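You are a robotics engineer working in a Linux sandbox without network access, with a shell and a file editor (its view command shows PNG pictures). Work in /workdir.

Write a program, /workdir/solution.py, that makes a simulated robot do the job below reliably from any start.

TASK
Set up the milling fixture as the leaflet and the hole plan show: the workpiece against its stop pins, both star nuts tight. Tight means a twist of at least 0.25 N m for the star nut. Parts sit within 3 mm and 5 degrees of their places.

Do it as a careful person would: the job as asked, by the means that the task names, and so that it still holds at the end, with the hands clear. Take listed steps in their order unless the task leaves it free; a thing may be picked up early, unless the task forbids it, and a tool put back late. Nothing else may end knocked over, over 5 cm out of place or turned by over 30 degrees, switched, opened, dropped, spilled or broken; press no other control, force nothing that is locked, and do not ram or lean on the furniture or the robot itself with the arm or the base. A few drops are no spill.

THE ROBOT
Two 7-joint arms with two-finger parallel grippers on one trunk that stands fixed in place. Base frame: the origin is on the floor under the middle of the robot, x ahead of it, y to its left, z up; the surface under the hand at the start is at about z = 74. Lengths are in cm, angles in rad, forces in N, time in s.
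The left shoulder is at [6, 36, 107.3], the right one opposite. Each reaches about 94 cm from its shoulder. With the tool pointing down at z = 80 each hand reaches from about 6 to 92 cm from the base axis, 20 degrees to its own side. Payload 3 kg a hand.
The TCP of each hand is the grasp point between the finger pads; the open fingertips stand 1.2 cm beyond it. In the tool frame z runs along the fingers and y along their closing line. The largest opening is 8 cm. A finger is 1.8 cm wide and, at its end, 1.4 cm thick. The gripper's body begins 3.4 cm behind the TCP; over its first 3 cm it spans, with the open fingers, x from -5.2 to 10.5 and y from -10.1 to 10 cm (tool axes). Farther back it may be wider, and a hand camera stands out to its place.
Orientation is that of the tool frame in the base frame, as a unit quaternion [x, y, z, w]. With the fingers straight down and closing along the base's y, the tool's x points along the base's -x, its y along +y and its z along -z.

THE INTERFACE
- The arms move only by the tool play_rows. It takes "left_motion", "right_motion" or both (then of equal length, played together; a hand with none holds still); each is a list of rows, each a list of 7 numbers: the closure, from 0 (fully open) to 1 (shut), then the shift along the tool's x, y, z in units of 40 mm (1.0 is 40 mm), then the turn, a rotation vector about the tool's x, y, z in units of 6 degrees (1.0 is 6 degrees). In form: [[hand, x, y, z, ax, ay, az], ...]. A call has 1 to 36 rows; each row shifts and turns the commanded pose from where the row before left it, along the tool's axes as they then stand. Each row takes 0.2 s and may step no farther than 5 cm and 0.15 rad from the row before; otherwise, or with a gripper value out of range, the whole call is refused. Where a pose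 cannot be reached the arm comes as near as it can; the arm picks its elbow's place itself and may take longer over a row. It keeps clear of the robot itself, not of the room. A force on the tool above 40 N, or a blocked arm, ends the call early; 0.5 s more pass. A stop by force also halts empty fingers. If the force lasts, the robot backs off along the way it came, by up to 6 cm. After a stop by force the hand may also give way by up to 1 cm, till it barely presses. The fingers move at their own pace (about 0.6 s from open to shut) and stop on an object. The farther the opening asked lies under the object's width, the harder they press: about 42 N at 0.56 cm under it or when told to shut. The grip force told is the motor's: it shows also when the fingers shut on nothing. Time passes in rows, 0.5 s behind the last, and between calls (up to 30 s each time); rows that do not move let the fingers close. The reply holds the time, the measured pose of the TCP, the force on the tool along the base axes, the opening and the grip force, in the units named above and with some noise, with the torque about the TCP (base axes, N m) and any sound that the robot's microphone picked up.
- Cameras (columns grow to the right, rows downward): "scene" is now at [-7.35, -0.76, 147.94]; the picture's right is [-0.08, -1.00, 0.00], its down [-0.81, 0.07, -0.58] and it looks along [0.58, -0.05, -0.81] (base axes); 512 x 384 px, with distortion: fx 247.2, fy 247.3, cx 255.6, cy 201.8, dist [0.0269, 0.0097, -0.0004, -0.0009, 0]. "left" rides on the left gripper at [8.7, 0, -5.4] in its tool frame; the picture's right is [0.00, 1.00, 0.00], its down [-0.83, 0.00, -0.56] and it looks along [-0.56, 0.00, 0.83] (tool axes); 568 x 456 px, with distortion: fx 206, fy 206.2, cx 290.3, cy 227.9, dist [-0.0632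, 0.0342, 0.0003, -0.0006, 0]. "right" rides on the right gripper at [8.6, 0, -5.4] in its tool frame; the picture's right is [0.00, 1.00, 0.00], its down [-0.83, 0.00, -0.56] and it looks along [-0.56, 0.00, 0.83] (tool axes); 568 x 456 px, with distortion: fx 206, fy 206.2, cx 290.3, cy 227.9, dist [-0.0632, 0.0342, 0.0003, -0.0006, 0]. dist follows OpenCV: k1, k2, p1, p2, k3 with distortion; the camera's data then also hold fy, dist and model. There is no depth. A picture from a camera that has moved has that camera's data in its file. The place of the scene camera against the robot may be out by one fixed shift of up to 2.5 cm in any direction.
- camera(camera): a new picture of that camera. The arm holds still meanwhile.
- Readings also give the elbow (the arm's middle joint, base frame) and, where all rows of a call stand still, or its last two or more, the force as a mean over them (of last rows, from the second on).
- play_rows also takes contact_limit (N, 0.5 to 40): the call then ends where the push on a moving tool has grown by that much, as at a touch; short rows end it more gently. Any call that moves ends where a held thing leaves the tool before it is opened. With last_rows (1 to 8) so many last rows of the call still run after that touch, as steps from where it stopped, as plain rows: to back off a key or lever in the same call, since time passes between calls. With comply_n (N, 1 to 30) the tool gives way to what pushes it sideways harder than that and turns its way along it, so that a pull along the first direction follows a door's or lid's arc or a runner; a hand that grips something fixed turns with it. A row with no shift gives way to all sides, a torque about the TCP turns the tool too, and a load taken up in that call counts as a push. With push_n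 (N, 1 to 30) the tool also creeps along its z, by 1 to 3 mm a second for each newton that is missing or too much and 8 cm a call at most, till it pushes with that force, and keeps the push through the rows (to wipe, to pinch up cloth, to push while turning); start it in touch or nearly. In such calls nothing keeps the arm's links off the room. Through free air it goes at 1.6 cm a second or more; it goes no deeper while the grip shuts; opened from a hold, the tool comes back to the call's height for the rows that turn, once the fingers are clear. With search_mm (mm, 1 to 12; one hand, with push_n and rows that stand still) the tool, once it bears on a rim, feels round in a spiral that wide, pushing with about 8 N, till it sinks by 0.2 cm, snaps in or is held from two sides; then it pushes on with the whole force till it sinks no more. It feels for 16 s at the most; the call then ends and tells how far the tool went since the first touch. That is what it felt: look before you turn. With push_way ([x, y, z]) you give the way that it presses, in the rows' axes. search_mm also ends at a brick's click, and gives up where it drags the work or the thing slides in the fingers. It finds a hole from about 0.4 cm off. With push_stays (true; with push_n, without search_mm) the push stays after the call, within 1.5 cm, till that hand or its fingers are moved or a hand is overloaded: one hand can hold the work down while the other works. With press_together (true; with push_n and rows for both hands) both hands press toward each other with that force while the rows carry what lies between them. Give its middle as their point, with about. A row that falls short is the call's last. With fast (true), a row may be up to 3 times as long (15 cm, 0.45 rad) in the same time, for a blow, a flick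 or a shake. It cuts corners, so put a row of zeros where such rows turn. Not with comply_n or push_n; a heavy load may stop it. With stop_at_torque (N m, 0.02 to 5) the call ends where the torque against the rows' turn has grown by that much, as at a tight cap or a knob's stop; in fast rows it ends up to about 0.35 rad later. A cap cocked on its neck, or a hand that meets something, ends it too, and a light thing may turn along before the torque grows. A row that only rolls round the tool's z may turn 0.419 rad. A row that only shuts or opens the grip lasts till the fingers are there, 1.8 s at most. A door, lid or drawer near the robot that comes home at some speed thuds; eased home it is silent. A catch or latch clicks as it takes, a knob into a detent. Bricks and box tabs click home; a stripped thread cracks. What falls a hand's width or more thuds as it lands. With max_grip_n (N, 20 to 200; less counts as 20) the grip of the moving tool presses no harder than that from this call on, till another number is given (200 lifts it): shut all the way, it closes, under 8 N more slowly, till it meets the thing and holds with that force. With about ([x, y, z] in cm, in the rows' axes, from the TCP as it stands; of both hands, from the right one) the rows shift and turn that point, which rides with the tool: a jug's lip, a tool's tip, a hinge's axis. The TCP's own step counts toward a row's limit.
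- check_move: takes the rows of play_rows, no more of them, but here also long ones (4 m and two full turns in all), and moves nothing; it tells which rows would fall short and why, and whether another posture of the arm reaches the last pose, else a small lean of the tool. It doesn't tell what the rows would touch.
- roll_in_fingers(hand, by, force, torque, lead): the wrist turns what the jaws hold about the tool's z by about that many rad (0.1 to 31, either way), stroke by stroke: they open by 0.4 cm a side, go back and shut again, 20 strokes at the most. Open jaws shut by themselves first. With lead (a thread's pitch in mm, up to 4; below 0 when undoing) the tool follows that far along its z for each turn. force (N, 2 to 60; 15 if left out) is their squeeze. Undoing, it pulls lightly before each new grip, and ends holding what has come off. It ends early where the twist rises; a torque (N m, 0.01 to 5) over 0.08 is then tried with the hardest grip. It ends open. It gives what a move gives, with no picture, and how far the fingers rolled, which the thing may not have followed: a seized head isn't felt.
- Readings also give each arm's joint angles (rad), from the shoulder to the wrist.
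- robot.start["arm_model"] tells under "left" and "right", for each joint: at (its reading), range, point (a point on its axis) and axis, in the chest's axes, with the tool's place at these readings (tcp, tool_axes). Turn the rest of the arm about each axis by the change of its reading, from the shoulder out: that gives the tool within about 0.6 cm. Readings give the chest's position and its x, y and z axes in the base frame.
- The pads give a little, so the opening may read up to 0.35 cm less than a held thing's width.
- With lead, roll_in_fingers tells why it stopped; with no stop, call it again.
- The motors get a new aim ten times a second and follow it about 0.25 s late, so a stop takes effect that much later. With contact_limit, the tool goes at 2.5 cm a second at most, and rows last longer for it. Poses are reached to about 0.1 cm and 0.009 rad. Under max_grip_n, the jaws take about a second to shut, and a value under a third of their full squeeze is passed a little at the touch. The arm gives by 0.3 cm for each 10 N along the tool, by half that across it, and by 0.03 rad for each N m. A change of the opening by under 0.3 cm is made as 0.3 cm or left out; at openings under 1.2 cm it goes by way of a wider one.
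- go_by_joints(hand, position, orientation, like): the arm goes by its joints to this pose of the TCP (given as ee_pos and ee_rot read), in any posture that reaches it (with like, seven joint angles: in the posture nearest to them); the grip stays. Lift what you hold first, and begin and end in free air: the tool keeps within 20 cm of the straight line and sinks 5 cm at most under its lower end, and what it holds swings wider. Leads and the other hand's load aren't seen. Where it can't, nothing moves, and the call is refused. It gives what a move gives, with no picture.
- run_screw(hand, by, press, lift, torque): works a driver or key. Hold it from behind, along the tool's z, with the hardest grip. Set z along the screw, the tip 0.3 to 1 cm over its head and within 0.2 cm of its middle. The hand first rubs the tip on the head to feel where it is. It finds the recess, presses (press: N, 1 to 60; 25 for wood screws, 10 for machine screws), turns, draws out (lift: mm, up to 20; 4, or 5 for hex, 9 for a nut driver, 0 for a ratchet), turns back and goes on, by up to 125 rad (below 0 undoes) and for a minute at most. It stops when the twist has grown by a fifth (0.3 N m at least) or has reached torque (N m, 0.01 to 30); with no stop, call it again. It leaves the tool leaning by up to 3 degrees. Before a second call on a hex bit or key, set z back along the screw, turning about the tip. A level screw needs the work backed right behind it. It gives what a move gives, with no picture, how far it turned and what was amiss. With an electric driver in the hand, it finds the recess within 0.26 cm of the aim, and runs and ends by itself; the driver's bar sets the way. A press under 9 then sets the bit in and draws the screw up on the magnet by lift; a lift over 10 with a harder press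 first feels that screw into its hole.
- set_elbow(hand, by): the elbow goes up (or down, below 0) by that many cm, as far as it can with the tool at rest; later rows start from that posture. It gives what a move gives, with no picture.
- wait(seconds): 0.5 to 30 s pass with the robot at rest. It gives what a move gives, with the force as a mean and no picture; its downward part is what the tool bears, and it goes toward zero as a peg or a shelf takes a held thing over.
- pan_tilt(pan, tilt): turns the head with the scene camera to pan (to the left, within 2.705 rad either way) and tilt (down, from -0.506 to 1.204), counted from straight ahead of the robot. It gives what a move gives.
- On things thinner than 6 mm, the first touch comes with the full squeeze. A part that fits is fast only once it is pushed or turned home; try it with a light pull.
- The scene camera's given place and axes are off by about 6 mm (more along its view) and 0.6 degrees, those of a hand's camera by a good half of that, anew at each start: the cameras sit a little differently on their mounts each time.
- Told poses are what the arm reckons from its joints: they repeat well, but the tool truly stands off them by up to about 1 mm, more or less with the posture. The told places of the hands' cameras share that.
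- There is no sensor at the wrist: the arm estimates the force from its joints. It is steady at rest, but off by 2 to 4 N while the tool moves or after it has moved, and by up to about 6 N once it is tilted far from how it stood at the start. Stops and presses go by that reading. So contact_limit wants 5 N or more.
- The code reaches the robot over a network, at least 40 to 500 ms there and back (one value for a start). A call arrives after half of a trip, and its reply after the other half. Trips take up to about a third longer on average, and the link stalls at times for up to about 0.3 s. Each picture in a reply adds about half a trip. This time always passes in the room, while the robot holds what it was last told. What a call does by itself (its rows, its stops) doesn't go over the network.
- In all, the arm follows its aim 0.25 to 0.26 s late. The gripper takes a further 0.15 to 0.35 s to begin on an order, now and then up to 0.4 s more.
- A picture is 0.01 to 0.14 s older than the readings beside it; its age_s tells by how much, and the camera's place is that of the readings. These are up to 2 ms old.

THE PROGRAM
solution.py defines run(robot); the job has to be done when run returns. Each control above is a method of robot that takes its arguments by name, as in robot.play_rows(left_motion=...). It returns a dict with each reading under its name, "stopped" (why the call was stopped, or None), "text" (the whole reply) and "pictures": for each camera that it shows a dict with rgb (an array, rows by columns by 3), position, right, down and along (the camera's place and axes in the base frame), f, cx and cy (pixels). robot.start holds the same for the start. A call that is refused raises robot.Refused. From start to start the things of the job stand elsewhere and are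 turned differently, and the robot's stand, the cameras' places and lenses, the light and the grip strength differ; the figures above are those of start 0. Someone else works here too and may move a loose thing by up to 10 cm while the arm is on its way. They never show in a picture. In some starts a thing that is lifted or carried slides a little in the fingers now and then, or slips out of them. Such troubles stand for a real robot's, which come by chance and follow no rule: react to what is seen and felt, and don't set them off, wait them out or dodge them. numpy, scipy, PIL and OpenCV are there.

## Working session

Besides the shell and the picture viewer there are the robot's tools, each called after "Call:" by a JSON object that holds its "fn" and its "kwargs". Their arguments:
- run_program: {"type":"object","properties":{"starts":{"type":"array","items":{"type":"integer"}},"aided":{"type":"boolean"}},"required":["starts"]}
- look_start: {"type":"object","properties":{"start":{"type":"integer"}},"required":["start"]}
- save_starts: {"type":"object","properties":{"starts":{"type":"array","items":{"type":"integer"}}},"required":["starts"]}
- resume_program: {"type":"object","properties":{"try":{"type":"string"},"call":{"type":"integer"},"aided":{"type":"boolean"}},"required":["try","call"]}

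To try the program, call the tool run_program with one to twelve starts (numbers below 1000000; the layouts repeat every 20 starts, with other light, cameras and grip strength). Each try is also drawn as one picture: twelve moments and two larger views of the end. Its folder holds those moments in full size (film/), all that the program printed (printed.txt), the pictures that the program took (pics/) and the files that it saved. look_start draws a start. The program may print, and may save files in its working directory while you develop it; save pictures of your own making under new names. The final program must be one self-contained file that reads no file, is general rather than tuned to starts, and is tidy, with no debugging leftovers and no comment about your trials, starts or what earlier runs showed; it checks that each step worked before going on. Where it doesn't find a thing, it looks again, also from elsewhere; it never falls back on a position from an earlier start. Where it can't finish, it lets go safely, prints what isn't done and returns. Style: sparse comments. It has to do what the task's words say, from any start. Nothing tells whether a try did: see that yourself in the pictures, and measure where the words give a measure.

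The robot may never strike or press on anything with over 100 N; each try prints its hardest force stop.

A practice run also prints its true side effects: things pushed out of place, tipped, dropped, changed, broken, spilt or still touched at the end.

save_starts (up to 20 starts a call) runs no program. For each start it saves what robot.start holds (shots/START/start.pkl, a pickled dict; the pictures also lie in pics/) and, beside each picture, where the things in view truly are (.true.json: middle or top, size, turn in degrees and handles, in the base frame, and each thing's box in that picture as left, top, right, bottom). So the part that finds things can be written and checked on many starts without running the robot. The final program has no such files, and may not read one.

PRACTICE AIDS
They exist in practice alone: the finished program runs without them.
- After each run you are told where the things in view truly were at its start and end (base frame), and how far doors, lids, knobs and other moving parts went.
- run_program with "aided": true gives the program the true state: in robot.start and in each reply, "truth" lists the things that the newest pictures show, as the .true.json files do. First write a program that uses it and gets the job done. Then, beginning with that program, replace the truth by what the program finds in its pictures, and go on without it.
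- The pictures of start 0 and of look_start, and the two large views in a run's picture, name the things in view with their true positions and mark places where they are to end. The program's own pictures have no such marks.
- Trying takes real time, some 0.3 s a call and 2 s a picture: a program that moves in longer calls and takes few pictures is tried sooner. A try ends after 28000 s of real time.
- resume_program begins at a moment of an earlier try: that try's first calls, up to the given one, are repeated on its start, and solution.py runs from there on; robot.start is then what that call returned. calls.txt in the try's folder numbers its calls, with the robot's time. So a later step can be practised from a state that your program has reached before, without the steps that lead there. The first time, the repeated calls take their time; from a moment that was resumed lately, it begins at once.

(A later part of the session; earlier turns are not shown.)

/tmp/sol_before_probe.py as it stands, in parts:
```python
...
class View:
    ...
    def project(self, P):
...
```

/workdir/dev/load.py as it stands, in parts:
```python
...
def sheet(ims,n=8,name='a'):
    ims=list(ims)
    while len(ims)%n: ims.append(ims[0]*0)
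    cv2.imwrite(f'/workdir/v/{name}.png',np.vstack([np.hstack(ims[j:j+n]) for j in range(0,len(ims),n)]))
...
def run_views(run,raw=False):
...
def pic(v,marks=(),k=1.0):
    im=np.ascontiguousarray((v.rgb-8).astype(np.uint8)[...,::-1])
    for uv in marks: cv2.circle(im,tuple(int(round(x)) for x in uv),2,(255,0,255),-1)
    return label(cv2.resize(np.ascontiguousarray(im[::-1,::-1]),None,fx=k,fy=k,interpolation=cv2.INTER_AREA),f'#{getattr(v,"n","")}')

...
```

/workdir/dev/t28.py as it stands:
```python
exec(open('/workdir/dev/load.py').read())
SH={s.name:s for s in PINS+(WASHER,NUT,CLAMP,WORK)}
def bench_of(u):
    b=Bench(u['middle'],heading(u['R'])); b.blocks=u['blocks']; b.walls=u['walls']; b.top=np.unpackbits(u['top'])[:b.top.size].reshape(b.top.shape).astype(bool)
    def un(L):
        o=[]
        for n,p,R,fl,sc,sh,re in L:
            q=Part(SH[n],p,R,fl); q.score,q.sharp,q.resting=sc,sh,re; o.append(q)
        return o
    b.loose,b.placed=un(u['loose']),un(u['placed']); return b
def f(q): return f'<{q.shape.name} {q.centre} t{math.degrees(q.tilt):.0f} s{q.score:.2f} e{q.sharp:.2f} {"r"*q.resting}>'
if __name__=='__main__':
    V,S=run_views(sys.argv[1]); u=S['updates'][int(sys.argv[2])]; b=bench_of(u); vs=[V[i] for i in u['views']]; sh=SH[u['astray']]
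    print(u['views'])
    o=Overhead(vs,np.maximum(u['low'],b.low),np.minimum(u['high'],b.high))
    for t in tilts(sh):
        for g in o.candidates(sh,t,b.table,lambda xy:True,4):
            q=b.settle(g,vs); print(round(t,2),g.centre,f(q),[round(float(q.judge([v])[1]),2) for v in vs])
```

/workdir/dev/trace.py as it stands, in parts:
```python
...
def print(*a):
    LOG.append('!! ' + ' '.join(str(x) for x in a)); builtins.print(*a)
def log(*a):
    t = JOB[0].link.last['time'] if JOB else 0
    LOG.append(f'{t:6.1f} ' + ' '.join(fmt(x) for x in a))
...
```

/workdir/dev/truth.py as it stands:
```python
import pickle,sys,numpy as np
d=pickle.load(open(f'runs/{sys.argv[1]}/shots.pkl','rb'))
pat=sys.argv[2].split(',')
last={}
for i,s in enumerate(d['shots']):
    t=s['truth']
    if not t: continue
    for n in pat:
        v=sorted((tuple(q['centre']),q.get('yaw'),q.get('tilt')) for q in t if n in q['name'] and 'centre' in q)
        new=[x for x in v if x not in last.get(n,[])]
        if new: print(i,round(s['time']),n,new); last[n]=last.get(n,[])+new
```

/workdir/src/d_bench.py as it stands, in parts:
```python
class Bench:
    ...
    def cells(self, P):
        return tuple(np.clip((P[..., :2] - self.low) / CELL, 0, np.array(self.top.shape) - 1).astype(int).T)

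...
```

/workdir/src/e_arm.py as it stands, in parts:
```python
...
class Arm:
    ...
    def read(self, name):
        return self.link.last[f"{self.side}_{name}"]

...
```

```bash
cd /workdir && cat > lf <<'EOF'
#!/bin/bash
# lf RUN 'part name' from_time lines
awk -v t="$3" '{ if ($1+0 >= t && $1 ~ /^[0-9.]+$/) on=1; if (on) print }' runs/$1/log.txt | awk -v n="$2" '{ if ($0 ~ /^          </ && index($0, n)==0) next; print }' | grep -v "go_by\|swing_to\|follow_plate\|  slide\|  drift\| park " | sed 's/(#[0-9 #]*\(#[0-9]*\))/(..\1)/; s/stopped in row [0-9]* ([a-z]* hand): the force on the tool//' | cut -c1-${W:-160} | head -$4
EOF
chmod +x lf; grep -n DROP -B1 runs/028_start184/log.txt | tail -2 | cut -c1-100;  ./lf 028_start184 "stop pin" 380 60; python3 dev/truth.py 028_start184 "stop pin" | tail -8 | cut -c1-150
```

```text
132- 341.6 > lower right <stop pin [48.50 -10.89 74.71] t0 h180 s0.00 e0.00> 1.50 True
133:!! DROP stop pin [45.08 -6.93 81.53]
 444.9   update (..#94) (stop pin) 
          <stop pin [36.86 -0.68 76.21] t0 h-1 s0.32 e0.36r>
 444.9 > pick right <stop pin [36.86 -0.68 76.21] t0 h-1 s0.32 e0.36r> grip([0.00 0.00 4.10] c0.10 u0) <stop pin [36.86 -0.68 76.21] t0 h0 s0.00 e0.00> 3.00
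 482.7   track (#95) None
!! the stop pin is not where it was; trying again
 483.8 > hunt [36.94 -0.55 88.51] stop pin
 523.8   update (..#103) (stop pin) 
 523.8 > survey stop pin
 594.1   update (..#123) (stop pin) 
          <stop pin [65.15 -2.70 75.04] t90 h-171 s0.47 e0.53r>
 594.1 > pick left <stop pin [65.15 -2.70 75.04] t90 h-171 s0.47 e0.53r> grip([-0.45 -1.95 0.85] c0.48 u2) <stop pin [65.15 -2.70 75.04] t90 h9 s0.00 e0.00> 0.3
 624.8   track (#124) <stop pin [65.12 -2.65 75.04] t90 h-170 s0.58 e0.68r>
 631.1      play_rows left {contact_limit:7.00} (64.22 -0.86 76.28) (-0.10 0.80 0.60) w 4.56  changed 
 632.4      play_rows left {contact_limit:7.00} (64.23 -0.87 76.26) (-0.50 0.10 0.60) w 4.56  changed 
!! the hand met something on its way; trying again
 633.6 > hunt [64.23 -0.84 76.25] stop pin
 647.1   update (..#128) (stop pin) 
          <stop pin [61.77 -12.93 84.39] t174 h-179 s0.40 e0.43>
 647.1 > survey stop pin
 723.3   update (..#148) (stop pin) 
          <stop pin [61.77 -12.93 84.39] t174 h-179 s0.40 e0.43>
 723.3 > pick right <stop pin [61.77 -12.93 84.39] t174 h-179 s0.40 e0.43> grip([0.00 0.00 -0.05] c0.00 u1) <stop pin [61.77 -12.93 84.39] t174 h179 s0.00 e0.00
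 756.0   track (#149) None
!! the stop pin is not where it was; trying again
 757.1 > hunt [61.72 -12.89 92.31] stop pin
 769.5   update (..#153) (stop pin) 
          <stop pin [47.34 0.09 81.91] t93 h143 s0.29 e0.38>
 769.5 > survey stop pin
 851.8   update (..#173) (stop pin) 
          <stop pin [36.88 -0.71 76.22] t0 h-1 s0.34 e0.37r>
 851.8 > drag <stop pin [36.88 -0.71 76.22] t0 h-1 s0.34 e0.37r>
 895.0 > hunt [37.71 -0.85 84.69] stop pin
 934.8   update (..#181) (stop pin) 
 934.8 > survey stop pin
1021.8   update (..#201) (stop pin) 
          <stop pin [37.39 -17.30 77.25] t90 h-0 s0.38 e0.39r>
1021.8 > pick right <stop pin [37.39 -17.30 77.25] t90 h-0 s0.38 e0.39r> grip([0.30 0.00 0.40] c-0.40 u1) <stop pin [37.39 -17.30 77.25] t90 h-90 s0.00 e0.00> 0
1058.9   track (#202) None
!! the stop pin is not where it was; trying again
1060.0 > hunt [37.37 -17.03 85.61] stop pin
1106.2   update (..#210) (stop pin) 
          <stop pin [45.18 -14.30 77.25] t90 h141 s0.28 e0.29r>
Traceback (most recent call last):
  File "solution.py", line 1707, in __work
    try: _work(self)
         ~~~~~^^^^^^
  File "solution.py", line 1600, in work
    self.install(self.todo[0])
    ~~~~~~~~~~~~^^^^^^^^^^^^^^
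  File "solution.py", line 1646, in g
    r = f(self, *a, **k)
  File "solution.py", line 1588, in install
    self.recover(goal)
    ~~~~~~~~~~~~^^^^^^
  File "solution.py", line 1556, in recover
    self.hunt(place, goal.shape)
    ~~~~~~~~~^^^^^^^^^^^^^^^^^^^
  File "solution.py", line 1646, in g
    r = f(self, *a, **k)
  File "solution.py", line 1307, in hunt
48 244 stop pin [((48.5, 1.0, 76.6), -105.0, 0)]
51 254 stop pin [((26.7, 30.6, 75.9), 152.0, 0)]
52 264 stop pin [((30.6, -1.3, 75.1), -109.0, 90), ((42.5, 4.0, 76.6), -67.0, 0)]
62 313 stop pin [((30.7, -1.1, 75.0), -109.0, 89)]
63 317 stop pin [((37.5, 0.5, 86.9), -158.0, 44)]
66 342 stop pin [((37.5, 0.5, 86.8), -158.0, 44)]
67 353 stop pin [((64.5, 0.5, 75.1), -170.0, 90)]
125 638 stop pin [((64.6, -0.2, 75.0), -176.0, 90)]
```

```bash
cd /workdir && python3 - <<'EOF'
exec(open('/workdir/dev/t28.py').read().split("if __name__")[0])
V,S=run_views('028_start184')
P=np.array([64.6,-0.2,75.0])
sheet([pic(V[i],[V[i].project(P+[0,0,3])],k=0.9) for i in (124,125,126,127)],2)
u=S['updates'][-1]; b=bench_of(u)
w=b.walls; print(w[(w[:,2]<74.5)&(np.abs(w[:,1])<9)][:,:2].T); print(b.top[b.cells(P)])
EOF
```

```text
[[67.   66.75 66.5  66.5  66.   64.5  64.5  64.5  64.75 65.   65.5  65.5  65.25 65.25 65.   64.75 64.75 64.5  64.5 ]
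 [-5.   -4.25 -3.5  -2.75 -2.   -1.25 -0.5   0.25  1.    1.75  2.5   3.25  4.    4.75  5.5   6.25  7.    7.75  8.5 ]]
False
```

View /workdir/v/a.png

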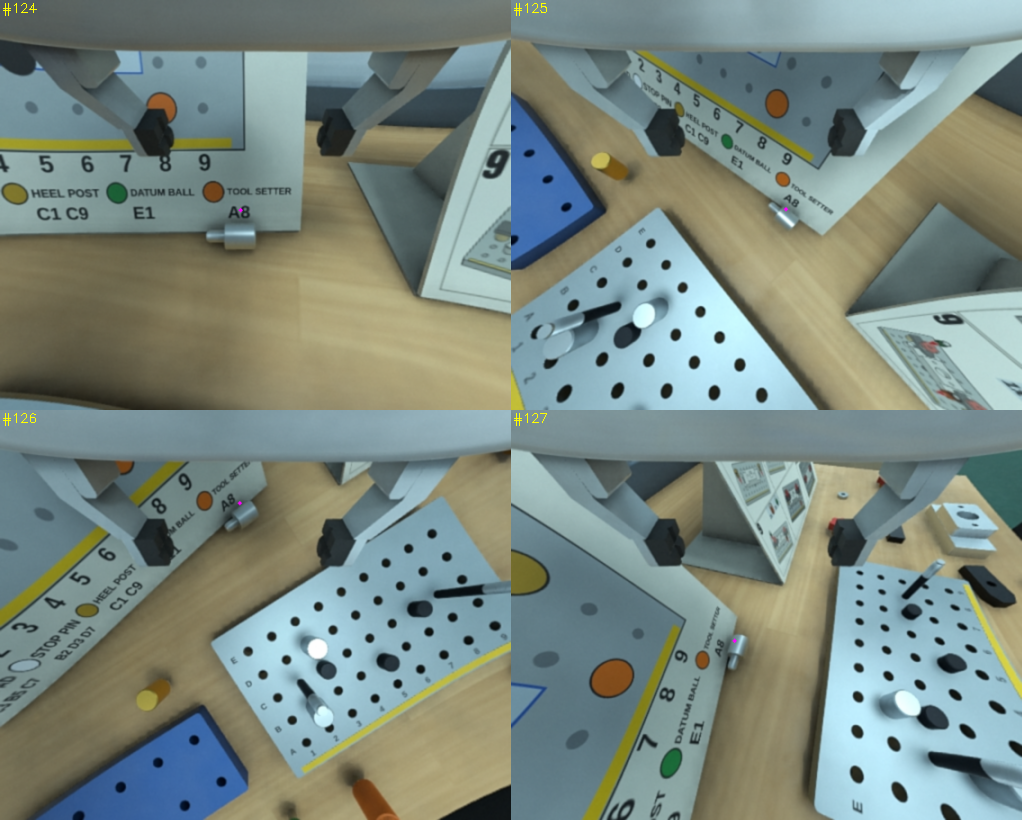

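```bash
cd /workdir && wc -l src/*.py && cat src/g_job.py
```

```text
  102 src/a_geom.py
  163 src/b_view.py
  230 src/c_parts.py
   76 src/c_search.py
  203 src/d_bench.py
  237 src/e_arm.py
  127 src/f_plan.py
  481 src/g_job.py
 1619 total


HOLE_PLAN = (
    (PAD, ("C3", "B5", "C7"), -SHANK),
    (STOP, ("B2", "D3", "D7"), -SHANK),
    (WORK, ("C5",), 1.2),
    (HEEL, ("C1", "C9"), -SHANK),
    (CLAMP, STUDS, 3.0),
    (WASHER, STUDS, 4.2),
    (NUT, STUDS, 5.0),
    (SETTER, ("A8",), -SHANK),
    (BALL, ("E1",), -SHANK),
)
WORK_MIDDLE = (-0.05, -0.85, 0.0)
TORQUE = 0.45
LEAD = 1.25


class Job:
    def __init__(self, robot):
        self.link = Link(robot)
        self.arms = [Arm(self.link, side) for side in ("right", "left")]
        self.todo = [(shape, hole, seat) for shape, holes, seat in HOLE_PLAN for hole in holes]
        self.bench, self.distances, self.misses = None, itertools.cycle((25, 21, 28)), 0

    def other(self, arm):
        return self.arms[arm is self.arms[0]]

    def wanted(self):
        shapes = [shape for shape, _, _ in self.todo]
        return {shape: shapes.count(shape) for shape in shapes}

    def goal(self, shape, hole, seat):
        bench = self.bench
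        p = bench.hole(hole, seat) + bench.R @ WORK_MIDDLE * (shape is WORK)
        return Part(shape, p, bench.R @ rz(math.pi * (hole == STUDS[0])), bench.middle[2])

    def solids(self, but=None):
        return np.vstack([self.bench.obstacles(but), self.bench.walls])

    # Moving about

    def travel(self, arm, p, R, above=0.0):
        """Across to a place, or to at least that much above it; a load is carried low and slowly."""
        skyline, body = self.bench.skyline(), hand_points(8 * (1 - arm.closure))
        body, margin, step = (np.vstack([body, arm.held.cloud]), 1.3, 3.0) if arm.held else (body, 3.5, 4.0)

        def raised(q, turn):
            points = q + body @ turn.T
            return q + UP * max((skyline(points) - points[:, 2]).max() + margin, 0)

        def route(back):
            stops = [(first - [back, 0, 0], arm.aim_R), (last - [back, 0, 0], R), (last, R)]
            poses = [(first, arm.eased(first, arm.aim_R))] + arm.path(stops, step, first)
            levels = ndimage.maximum_filter1d([raised(*pose)[2] for pose in poses], 3)
            return [(np.array([q[0], q[1], z]), turn) for (q, turn), z in zip(poses, levels)]

        def room(poses):
            return min([1.5] + [clearance(*pose, 8.0, self.bench.walls, 0.0) for pose in poses[1:-1]])

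        first, last = raised(arm.aim_p, arm.aim_R), raised(p + UP * above, R)
        poses = max(map(route, (0, 4, 9)), key=room)
        if poses[0][0][2] > arm.aim_p[2] + 0.5:
            arm.follow(arm.path(poses[:1], step))
        end = last if above else p
        arm.follow(poses[1:] + [(end, arm.eased(end, R))])

    def park(self, arm):
        if arm.parked:
            return
        place = arm.shoulder + [24, 28 * arm.sign, -9]
        try:
            if self.bench:
                self.travel(arm, place, DOWN)
            else:
                arm.move((place, DOWN))
        except Stuck:
            arm.play([(arm.aim_p + 12 * UP, arm.aim_R)])
        if (arm.twisted(0.5) or norm(arm.p - place) > 2) and not arm.swing_to(place):
            farther = place + [17, 0, 4]
            arm.play(arm.path([(farther, DOWN)]))
            arm.swing_to(farther)
            arm.play(arm.path([(place, DOWN)]))
        arm.parked = True

    def take_turn(self, arm):
        """Clears the way for this arm."""
        self.park(self.other(arm))
        if arm.twisted(1.2):
            self.park(arm)

    def look_at(self, arm, target, yaw, lean, distance):
        """A picture of a place, from as near this side and distance as the arm can get."""
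        R = tool_frame(yaw, lean)
        p = arm.nearest(target - R @ [8.65 - 0.39 * distance, 0, 0.92 * distance - 5.4], R)
        while clearance(p, R, 8.0, self.bench.walls, 0.0) < 2.0:
            p[0] -= 1
        self.take_turn(arm)
        arm.set_gap(8.0)
        with contextlib.suppress(Stuck):
            self.travel(arm, p, R)
        return arm.look()

    def look_round(self, arm, target, distance):
        ahead = math.atan2(*(target - arm.shoulder)[1::-1])
        sides = ((1.4, 0.3), (0.0, 0.6), (-0.7, 0.0), (-1.9, 0.3))
        return [self.look_at(arm, target, ahead + arm.sign * turn, lean, distance) for turn, lean in sides]

    def sweep(self, arm, spots, distance):
        middle = self.bench.middle
        return [self.look_at(arm, np.array([middle[0] + x, middle[1] + arm.sign * y, self.bench.table]), 0.0, 0.3, distance) for x, y in spots]

    # Finding things

    def find_plate(self):
        arm = self.arms[0]
        self.park(self.other(arm))
        for x, y, z in ((40, -5, 97), (40, 15, 97), (40, -25, 97), (52, -5, 97), (52, 15, 99), (52, -25, 99), (36, -5, 102)):
            arm.move((np.array([x, y, z], float), tool_frame(0.0, 0.15)))
            grid = find_grid(arm.look(), TABLE + PLATE_THICK)
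            if grid:
                return grid
        raise Trouble("the grid plate was not found")

    def get_bearings(self):
        """Calibrates each hand's camera on the plate and surveys the table."""
        self.bench = Bench(*self.find_plate())
        found = []
        for arm in self.arms:
            views = []
            for distance in (24, 28, 21):
                views += self.look_round(arm, self.bench.middle, distance)
                views += self.sweep(arm, ((-13, 10), (6, 20), (-13, 30), (6, 40), (-10, 48)), distance + 6)
                result = calibrate(views, self.bench.middle[2])
                if result:
                    break
            else:
                raise Trouble(f"the {arm.side} camera could not be set against the plate")
            arm.mount, arm.wood = result[0], wood_tone(views, *result[1:])
            found.append((views, *result[1:]))
        middle = (found[0][1] + found[1][1]) / 2
        self.bench = Bench(middle, found[0][2] + wrap(found[1][2] - found[0][2]) / 2)
        for arm, (views, own, _) in zip(self.arms, found):
            arm.bias = middle - own
            arm.aim_p = arm.aim_p + arm.bias
            for view in views:
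                view.p, view.wood = view.p + arm.bias, arm.wood
        views = found[0][0] + found[1][0]
        self.bench.map_room(views)
        self.bench.update(views, self.wanted(), self.bench.low, self.bench.high)

    def survey(self, shape):
        bench, distance = self.bench, next(self.distances)
        spots = [(x, y) for i, y in enumerate(range(3, 60, 13)) for x in (-15, 8)[::1 - 2 * (i % 2)]]
        views = [view for arm in sorted(self.arms, key=lambda a: a.parked) for view in self.sweep(arm, spots, distance)]
        bench.map_room(views)
        bench.update(views, self.wanted(), bench.low, bench.high, shape, [part for part in bench.loose if part.score < SURE])

    def hunt(self, place, shape):
        """Looks for a part that has gone astray: round this place first, then on the whole table."""
        bench, arm = self.bench, max(self.arms, key=lambda a: a.sign * place[1] - 20 * a.parked)
        place = np.append(np.clip(place[:2], bench.low + 5, bench.high - 5), bench.support(place))
        views = self.look_round(arm, place, 23)
        if bench.over(place, bench.blocks[0], 4.0):
            views += self.look_round(arm, bench.middle, 28)
            bench.follow_plate(views)
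        bench.update(views, self.wanted(), place[:2] - 17, place[:2] + 17, shape)
        if bench.missing(shape, self.wanted()):
            self.survey(shape)

    # Taking things up

    def placing(self, arm, goal, held, width):
        """The best turn of a goal for this hold; a star nut has to sit on the wrist's axis."""
        if goal.shape is NUT and (held.R[2, 2] > -0.999 or norm(held.p[:2]) > 0.15):
            return -1.0, None, 0.0
        turns = spins(goal, 0.0 if goal.shape is NUT else goal.shape.period)
        return best_pose(arm, turns, held, width, self.solids(), self.bench.table)

    def choose(self, goal):
        """The arm, part and grip that serve this goal best; what lies on the plate goes first."""
        bench, shape, options, places = self.bench, goal.shape, [], {}
        grips = upright_grips(shape) + fallen_grips(shape)
        for part in (q for q in bench.loose if q.shape is shape):
            points, turns = self.solids(part), spins(part, shape.period)
            urgency = 3 * min(part.score, 0.45) + 9 * (part.score > SURE and bench.over(part.centre, bench.blocks[0]))
            for arm, grip in itertools.product(self.arms, grips):
                merit, turned, room = best_pose(arm, turns, grip.held, max(grip.width, 1.4), points, bench.table)
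                if merit < ROOMY:
                    continue
                if grip.use == PLACE and (arm, grip) not in places:
                    places[arm, grip] = self.placing(arm, goal, grip.held, grip.width)[0]
                place = places.get((arm, grip), 0.0)
                worth = min(merit, place) + 0.2 * (merit + place) if place > ROOMY else merit - 3 - 1.5 * (grip.use == SHIFT)
                options.append((worth + urgency - grip.cost - 0.15 * arm.parked, arm, part, grip, turned, room))
        return max(options, key=lambda q: q[0])[1:] if options else None

    def pick(self, arm, part, grip, turned, room):
        bench, spin = self.bench, part.R.T @ turned.R
        gap = min(max(grip.width, 1.4) + 0.7 + 2 * np.clip(room - 0.4, 0, 0.6), 8.0)

        def aim(seen):
            if not seen:
                raise Trouble(f"the {part.shape.name} is not where it was")
            R = seen.R @ spin if part.shape.period else rot(swing(turned.R[:, 2], seen.R[:, 2])) @ turned.R
            seen = Part(part.shape, seen.p, R)
            return (seen, *tool_for(seen, grip.held))

        self.take_turn(arm)
        arm.set_gap(8.0)
        self.travel(arm, *tool_for(turned, grip.held), above=8.0)
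        views = [arm.look()]
        from_above = bench.track(part, views)
        seen, p, R = aim(from_above)
        lift = unit(UP - R[:, 1] * R[2, 1]) * (max(seen.cloud[:, 2].max() - p[2], 0) + TIP + 0.8)
        arm.set_gap(gap)
        arm.move((p + lift + 2 * UP, R))
        arm.approach(p + lift, R)
        arm.trim(p + lift, 0.08)
        arm.approach(arm.aim_p - lift, R, 0.35)
        seen, p, R = aim(bench.track(part, views + [arm.look()]) or (from_above if self.misses > 1 else None))
        if norm((p - arm.p)[:2]) > 0.11 or arm.link.last["stopped"]:
            arm.feel(arm.aim_p + [*(p - arm.p)[:2], 0.1 * bool(arm.link.last["stopped"])])
        arm.shut_on(seen, grip.width)
        bench.loose.remove(part)
        if part.cloud[:, 2].min() < bench.support(part.centre) - 0.5:
            arm.shift(seen.R[:, 2] * (SHANK + 0.3))

    def hand_over(self, giver):
        """Passes a part held by its stem to the other hand, which takes its head."""
        taker, grip = self.other(giver), upright_grips(giver.held.shape)[0]
        origin, frame, turned = meeting(giver, taker, grip, np.array([self.bench.middle[0] - 8, 0.0, self.bench.table + 14]))
        p, R = tool_for(turned, grip.held)
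        both = origin + np.vstack([hand_points(8.0), p + hand_points(8.0) @ R.T]) @ frame.T
        self.travel(giver, origin + UP * ((self.bench.skyline()(both) - both[:, 2]).max() + 4), frame)
        giver.follow_slide(giver.look())
        part = Part(turned.shape, giver.held.p, rot(swing(turned.R[:, 2], giver.held.R[:, 2])) @ turned.R).out_of(giver.p, giver.R)
        p, R = tool_for(part, grip.held)
        back = -R[:, 2] * (part.shape.height + 0.5)
        try:
            taker.set_gap(8.0)
            self.travel(taker, p + 4 * back + 3 * UP, R)
            taker.move((p + back, R))
            seen = part.moved().fit([taker.look()], NEARLY)
            part = seen if seen.sharp > SHARP else part
            p, R = tool_for(part, grip.held)
            taker.set_gap(grip.width + 1.6)
            taker.move((p + back, R))
            taker.trim(p + back, 0.08)
            taker.approach(taker.aim_p - back, R, 0.5)
            giver.check_hold()
            taker.shut_on(part, grip.width)
        finally:
            self.withdraw(giver if taker.held else taker, grip.width + 1.6)
        taker.held_look = taker.seen_held(taker.look(), taker.held)
        return taker

    def withdraw(self, arm, gap):
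        arm.open_to(gap)
        arm.shift(-arm.aim_R[:, 2] * 12)
        arm.move((arm.aim_p + [0, 6 * arm.sign, 3], tool_frame(-arm.sign * math.pi / 2)))
        self.park(arm)

    # Putting things down

    def lower(self, arm, goal, entry, guided):
        """Brings the held part to its goal; it has to find its hole or stud from entry cm above that."""
        def sight():
            view = arm.look()
            if arm.follow_slide(view) and guided and self.placing(arm, goal, arm.held, arm.held_width)[0] < 0:
                raise Trouble(f"the {goal.shape.name} has slid in the fingers")
            p, R = tool_for(goal, arm.held)
            return p + UP * (entry + 0.5), R, self.bench.drift(view) if guided else np.zeros(3)

        def gap():
            return arm.held.out_of(arm.p, arm.R).p[2] - goal.p[2] - drift[2]

        home = 0.75 if entry == SHANK else 0.4
        self.travel(arm, *tool_for(goal, arm.held), above=entry + 2.5)
        for _ in range(3):
            over, R, drift = sight()
            arm.approach(over + drift, R)
            if guided:
                over, R, nearer = sight()
                drift = (drift + 3 * nearer) / 4
                arm.feel(over + drift, R)
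                arm.trim(over + drift)
            arm.feel(arm.aim_p - UP * (gap() + 0.5), step=0.25 if entry else 0.15)
            rim = math.inf
            while entry and 0.3 < gap() < rim - 0.5:
                arm.stay(10, push_n=8.0, push_way=(-arm.R[2]).tolist())
                rim = gap()
                if rim > home:
                    arm.stay(2, push_n=8.0, search_mm=3.5, push_way=(-arm.R[2]).tolist())
            if gap() < home:
                return
            arm.shift(UP * (entry + 2.5 - gap()))
        raise Trouble(f"the {goal.shape.name} did not go home")

    def let_go(self, arm, room):
        arm.open_to(min(arm.held_width + 0.8 + 2 * np.clip(room - 0.4, 0, 0.4), 8.0))
        arm.shift(UP * 6)

    def set_down(self, arm, goal=None):
        """Stands the held part on a free spot, from where one of the arms can take it to its goal."""
        shape, table, points, options = arm.held.shape, self.bench.table, self.solids(), []
        grip_places = [(a, g) for a in self.arms for g in upright_grips(shape)[:2] if goal and self.placing(a, goal, g.held, g.width)[0] > ROOMY]
        upright = arm.held.R[2, 2] < -0.7
        for spot in self.bench.free_spots(8):
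            for yaw in np.arange(0, 2 * math.pi, math.pi / 4):
                part = Part(shape, spot, rz(yaw) if upright else tool_frame(yaw) @ arm.held.R, table)
                part.p += spot - [*part.centre[:2], part.cloud[:, 2].min()]
                if cKDTree(points[:, :2]).query(part.cloud[:, :2])[0].min() > 1.5:
                    merit, _, room = best_pose(arm, [part], arm.held, arm.held_width, points, table)
                    turns = spins(part, shape.period)[::1 if shape.period else 4]
                    onward = max([0.0] + [best_pose(a, turns, g.held, g.width, points, table)[0] for a, g in grip_places if merit > ROOMY])
                    options.append((merit + 2 * onward, part, room))
        merit, part, room = max(options, key=lambda q: q[0], default=(0.0, None, 0.0))
        if merit < ROOMY:
            arm.feel(arm.aim_p - UP * (arm.p[2] - table))
            self.let_go(arm, 0.0)
            raise Trouble(f"there was no open place for the {shape.name}")
        self.lower(arm, part, 0.0, False)
        arm.shift(UP * 0.05)
        self.let_go(arm, room)
        part.resting, part.sharp, part.score = True, 1.0, 1.0
        self.bench.loose.append(part)

    def get_rid(self, arm, goal=None):
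        """Sets the held part down after a mishap; an arm that cannot get there is brought to a better posture."""
        self.park(self.other(arm))
        try:
            self.set_down(arm, goal)
        except Stuck:
            self.park(arm)
            raise

    def seat_workpiece(self, arm, goal):
        """Slides the workpiece up to its stop pins, then squares it with one finger."""
        along, back = self.bench.R[:, 0], self.bench.R[:, 1]
        self.lower(arm, goal.moved(0.35 * (along - back)), 0.0, True)
        arm.feel(arm.aim_p + 0.1 * UP)
        arm.feel(arm.aim_p + 0.7 * back, step=0.1)
        arm.feel(arm.aim_p - 0.1 * back)
        arm.feel(arm.aim_p - 0.8 * along, step=0.1)
        arm.feel(arm.aim_p - 0.3 * UP, step=0.1)
        arm.open_to(arm.held_width + 1.4)
        arm.feel(arm.aim_p + 1.4 * back, limit=11.0, step=0.1)
        arm.shift(-0.7 * back)
        arm.shift(UP * 6)

    def run_down(self, arm, goal):
        """Starts the star nut on its stud and turns it until it is tight."""
        self.lower(arm, goal.moved(UP * (STUD_TOP - 5.0)), 0.0, True)
        arm.held = None
        for _ in range(5):
            reply = self.link.call("roll_in_fingers", hand=arm.side, by=25.0, torque=TORQUE, lead=LEAD)
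            arm.resync()
            if "torque asked" in (reply["stopped"] or ""):
                break
        else:
            raise Trouble("the star nut did not get tight")
        arm.open_to(6.0)
        arm.shift(UP * 6)

    def at_goal(self, part, goal):
        turn = wrap(heading(goal.R.T @ part.R), goal.shape.period) if goal.shape in (WORK, CLAMP) else 0.0
        return part.sharp > SHARP and norm(part.centre - goal.centre) < (0.16 if goal.shape in PINS else 0.25) and part.tilt < 0.07 and abs(turn) < 0.07

    def deliver(self, arm, goal):
        merit, turned, room = self.placing(arm, goal, arm.held, arm.held_width)
        if merit < 0.5 * ROOMY:
            self.set_down(arm, goal)
            return
        if goal.shape is WORK:
            self.seat_workpiece(arm, turned)
        elif goal.shape is NUT:
            self.run_down(arm, turned)
        else:
            self.lower(arm, turned, SHANK if goal.shape in PINS else self.bench.middle[2] + STUD_TOP - goal.p[2], True)
            self.let_go(arm, room)
        arm.open_to(8.0)
        view = arm.look()
        drift = self.bench.drift(view)
        guesses = spins(goal.moved(drift), 0.0)[:4] if goal.shape is NUT else [goal.moved(drift)]
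        seen = max((guess.fit([view], FLAT) for guess in guesses), key=lambda q: q.sharp)
        seen.p -= drift
        if not self.at_goal(seen, goal):
            raise Trouble(f"the {goal.shape.name} is not seen in its place")
        self.bench.loose.append(seen)

    def drag(self, part):
        """Presses on a part that no grip can reach and draws it into the open."""
        bench, points, options = self.bench, self.solids(part), []
        for arm in self.arms:
            options += [(best_pose(arm, [part], held, -0.7, points, bench.table)[0], arm, held) for held in presses(part)]
        merit, arm, held = max(options, key=lambda q: q[0])
        if merit < 0:
            raise Trouble(f"the {part.shape.name} is out of reach")
        p, R = tool_for(part, held)
        way = bench.way_out(part, lambda s: min(clearance(p + s, R, 0.0, points, bench.table), arm.slack(p + s, R)) > 0.1)
        self.take_turn(arm)
        arm.set_gap(0.0)
        self.travel(arm, p, R, above=2.0)
        if arm.feel(p - 0.8 * UP, R, step=0.25):
            arm.feel(arm.aim_p - 0.32 * UP, limit=15.0)
            arm.play(arm.path([(arm.aim_p + s, R) for s in way], 0.4), contact_limit=18.0)
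        arm.shift(UP * 4)
        self.hunt(arm.p, part.shape)

    def recover(self, goal):
        arm = max(self.arms, key=lambda a: (a.held is not None, not a.parked))
        place = arm.p
        if arm.held:
            self.get_rid(arm, goal)
        else:
            arm.open_to(min(max(arm.read("width") + 1.0, 3.0), 8.0))
        self.hunt(place, goal.shape)

    def attempt(self, goal):
        """One step towards this goal: a part taken up and put down, a drag, or a look."""
        choice, parts = self.choose(goal), [q for q in self.bench.loose if q.shape is goal.shape]
        if choice and self.misses < 3:
            arm, part, grip = choice[:3]
            self.misses += 1
            self.pick(*choice)
            self.misses = 0
            arm = self.hand_over(arm) if grip.use == PASS else arm
            if grip.use == SHIFT or (part.shape is NUT and part.tilt > 0.05):
                self.set_down(arm, goal)
            else:
                self.deliver(arm, goal)
        elif parts:
            self.misses = 0
            self.drag(choice[1] if choice else max(parts, key=lambda q: q.score))
        else:
            self.survey(goal.shape)

    def install(self, step):
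        upset, self.bench.plate_checked = False, False
        for _ in range(24):
            goal = self.goal(*step)
            done = [part for part in self.bench.loose if part.shape is goal.shape and self.at_goal(part, goal)]
            if done:
                self.bench.loose.remove(done[0])
                self.bench.placed.append(done[0])
                return
            try:
                if upset:
                    self.recover(goal)
                else:
                    self.attempt(goal)
                upset = False
            except Trouble as trouble:
                print(f"{trouble}; trying again")
                upset = True
        raise Trouble(f"the {goal.shape.name} could not be put in")

    def work(self):
        self.get_bearings()
        while self.todo:
            self.install(self.todo[0])
            self.todo.pop(0)

    def stand_clear(self):
        for arm in 3 * self.arms:
            with contextlib.suppress(Trouble):
                if arm.held:
                    self.get_rid(arm)
        for arm in self.arms:
            with contextlib.suppress(Trouble):
                self.park(arm)


def run(robot):
    job = Job(robot)
    try:
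        job.work()
    except Exception as trouble:
        print(f"Stopped: {trouble}. Not done: " + ", ".join(f"{shape.name} {hole}" for shape, hole, _ in job.todo))
    job.stand_clear()
```

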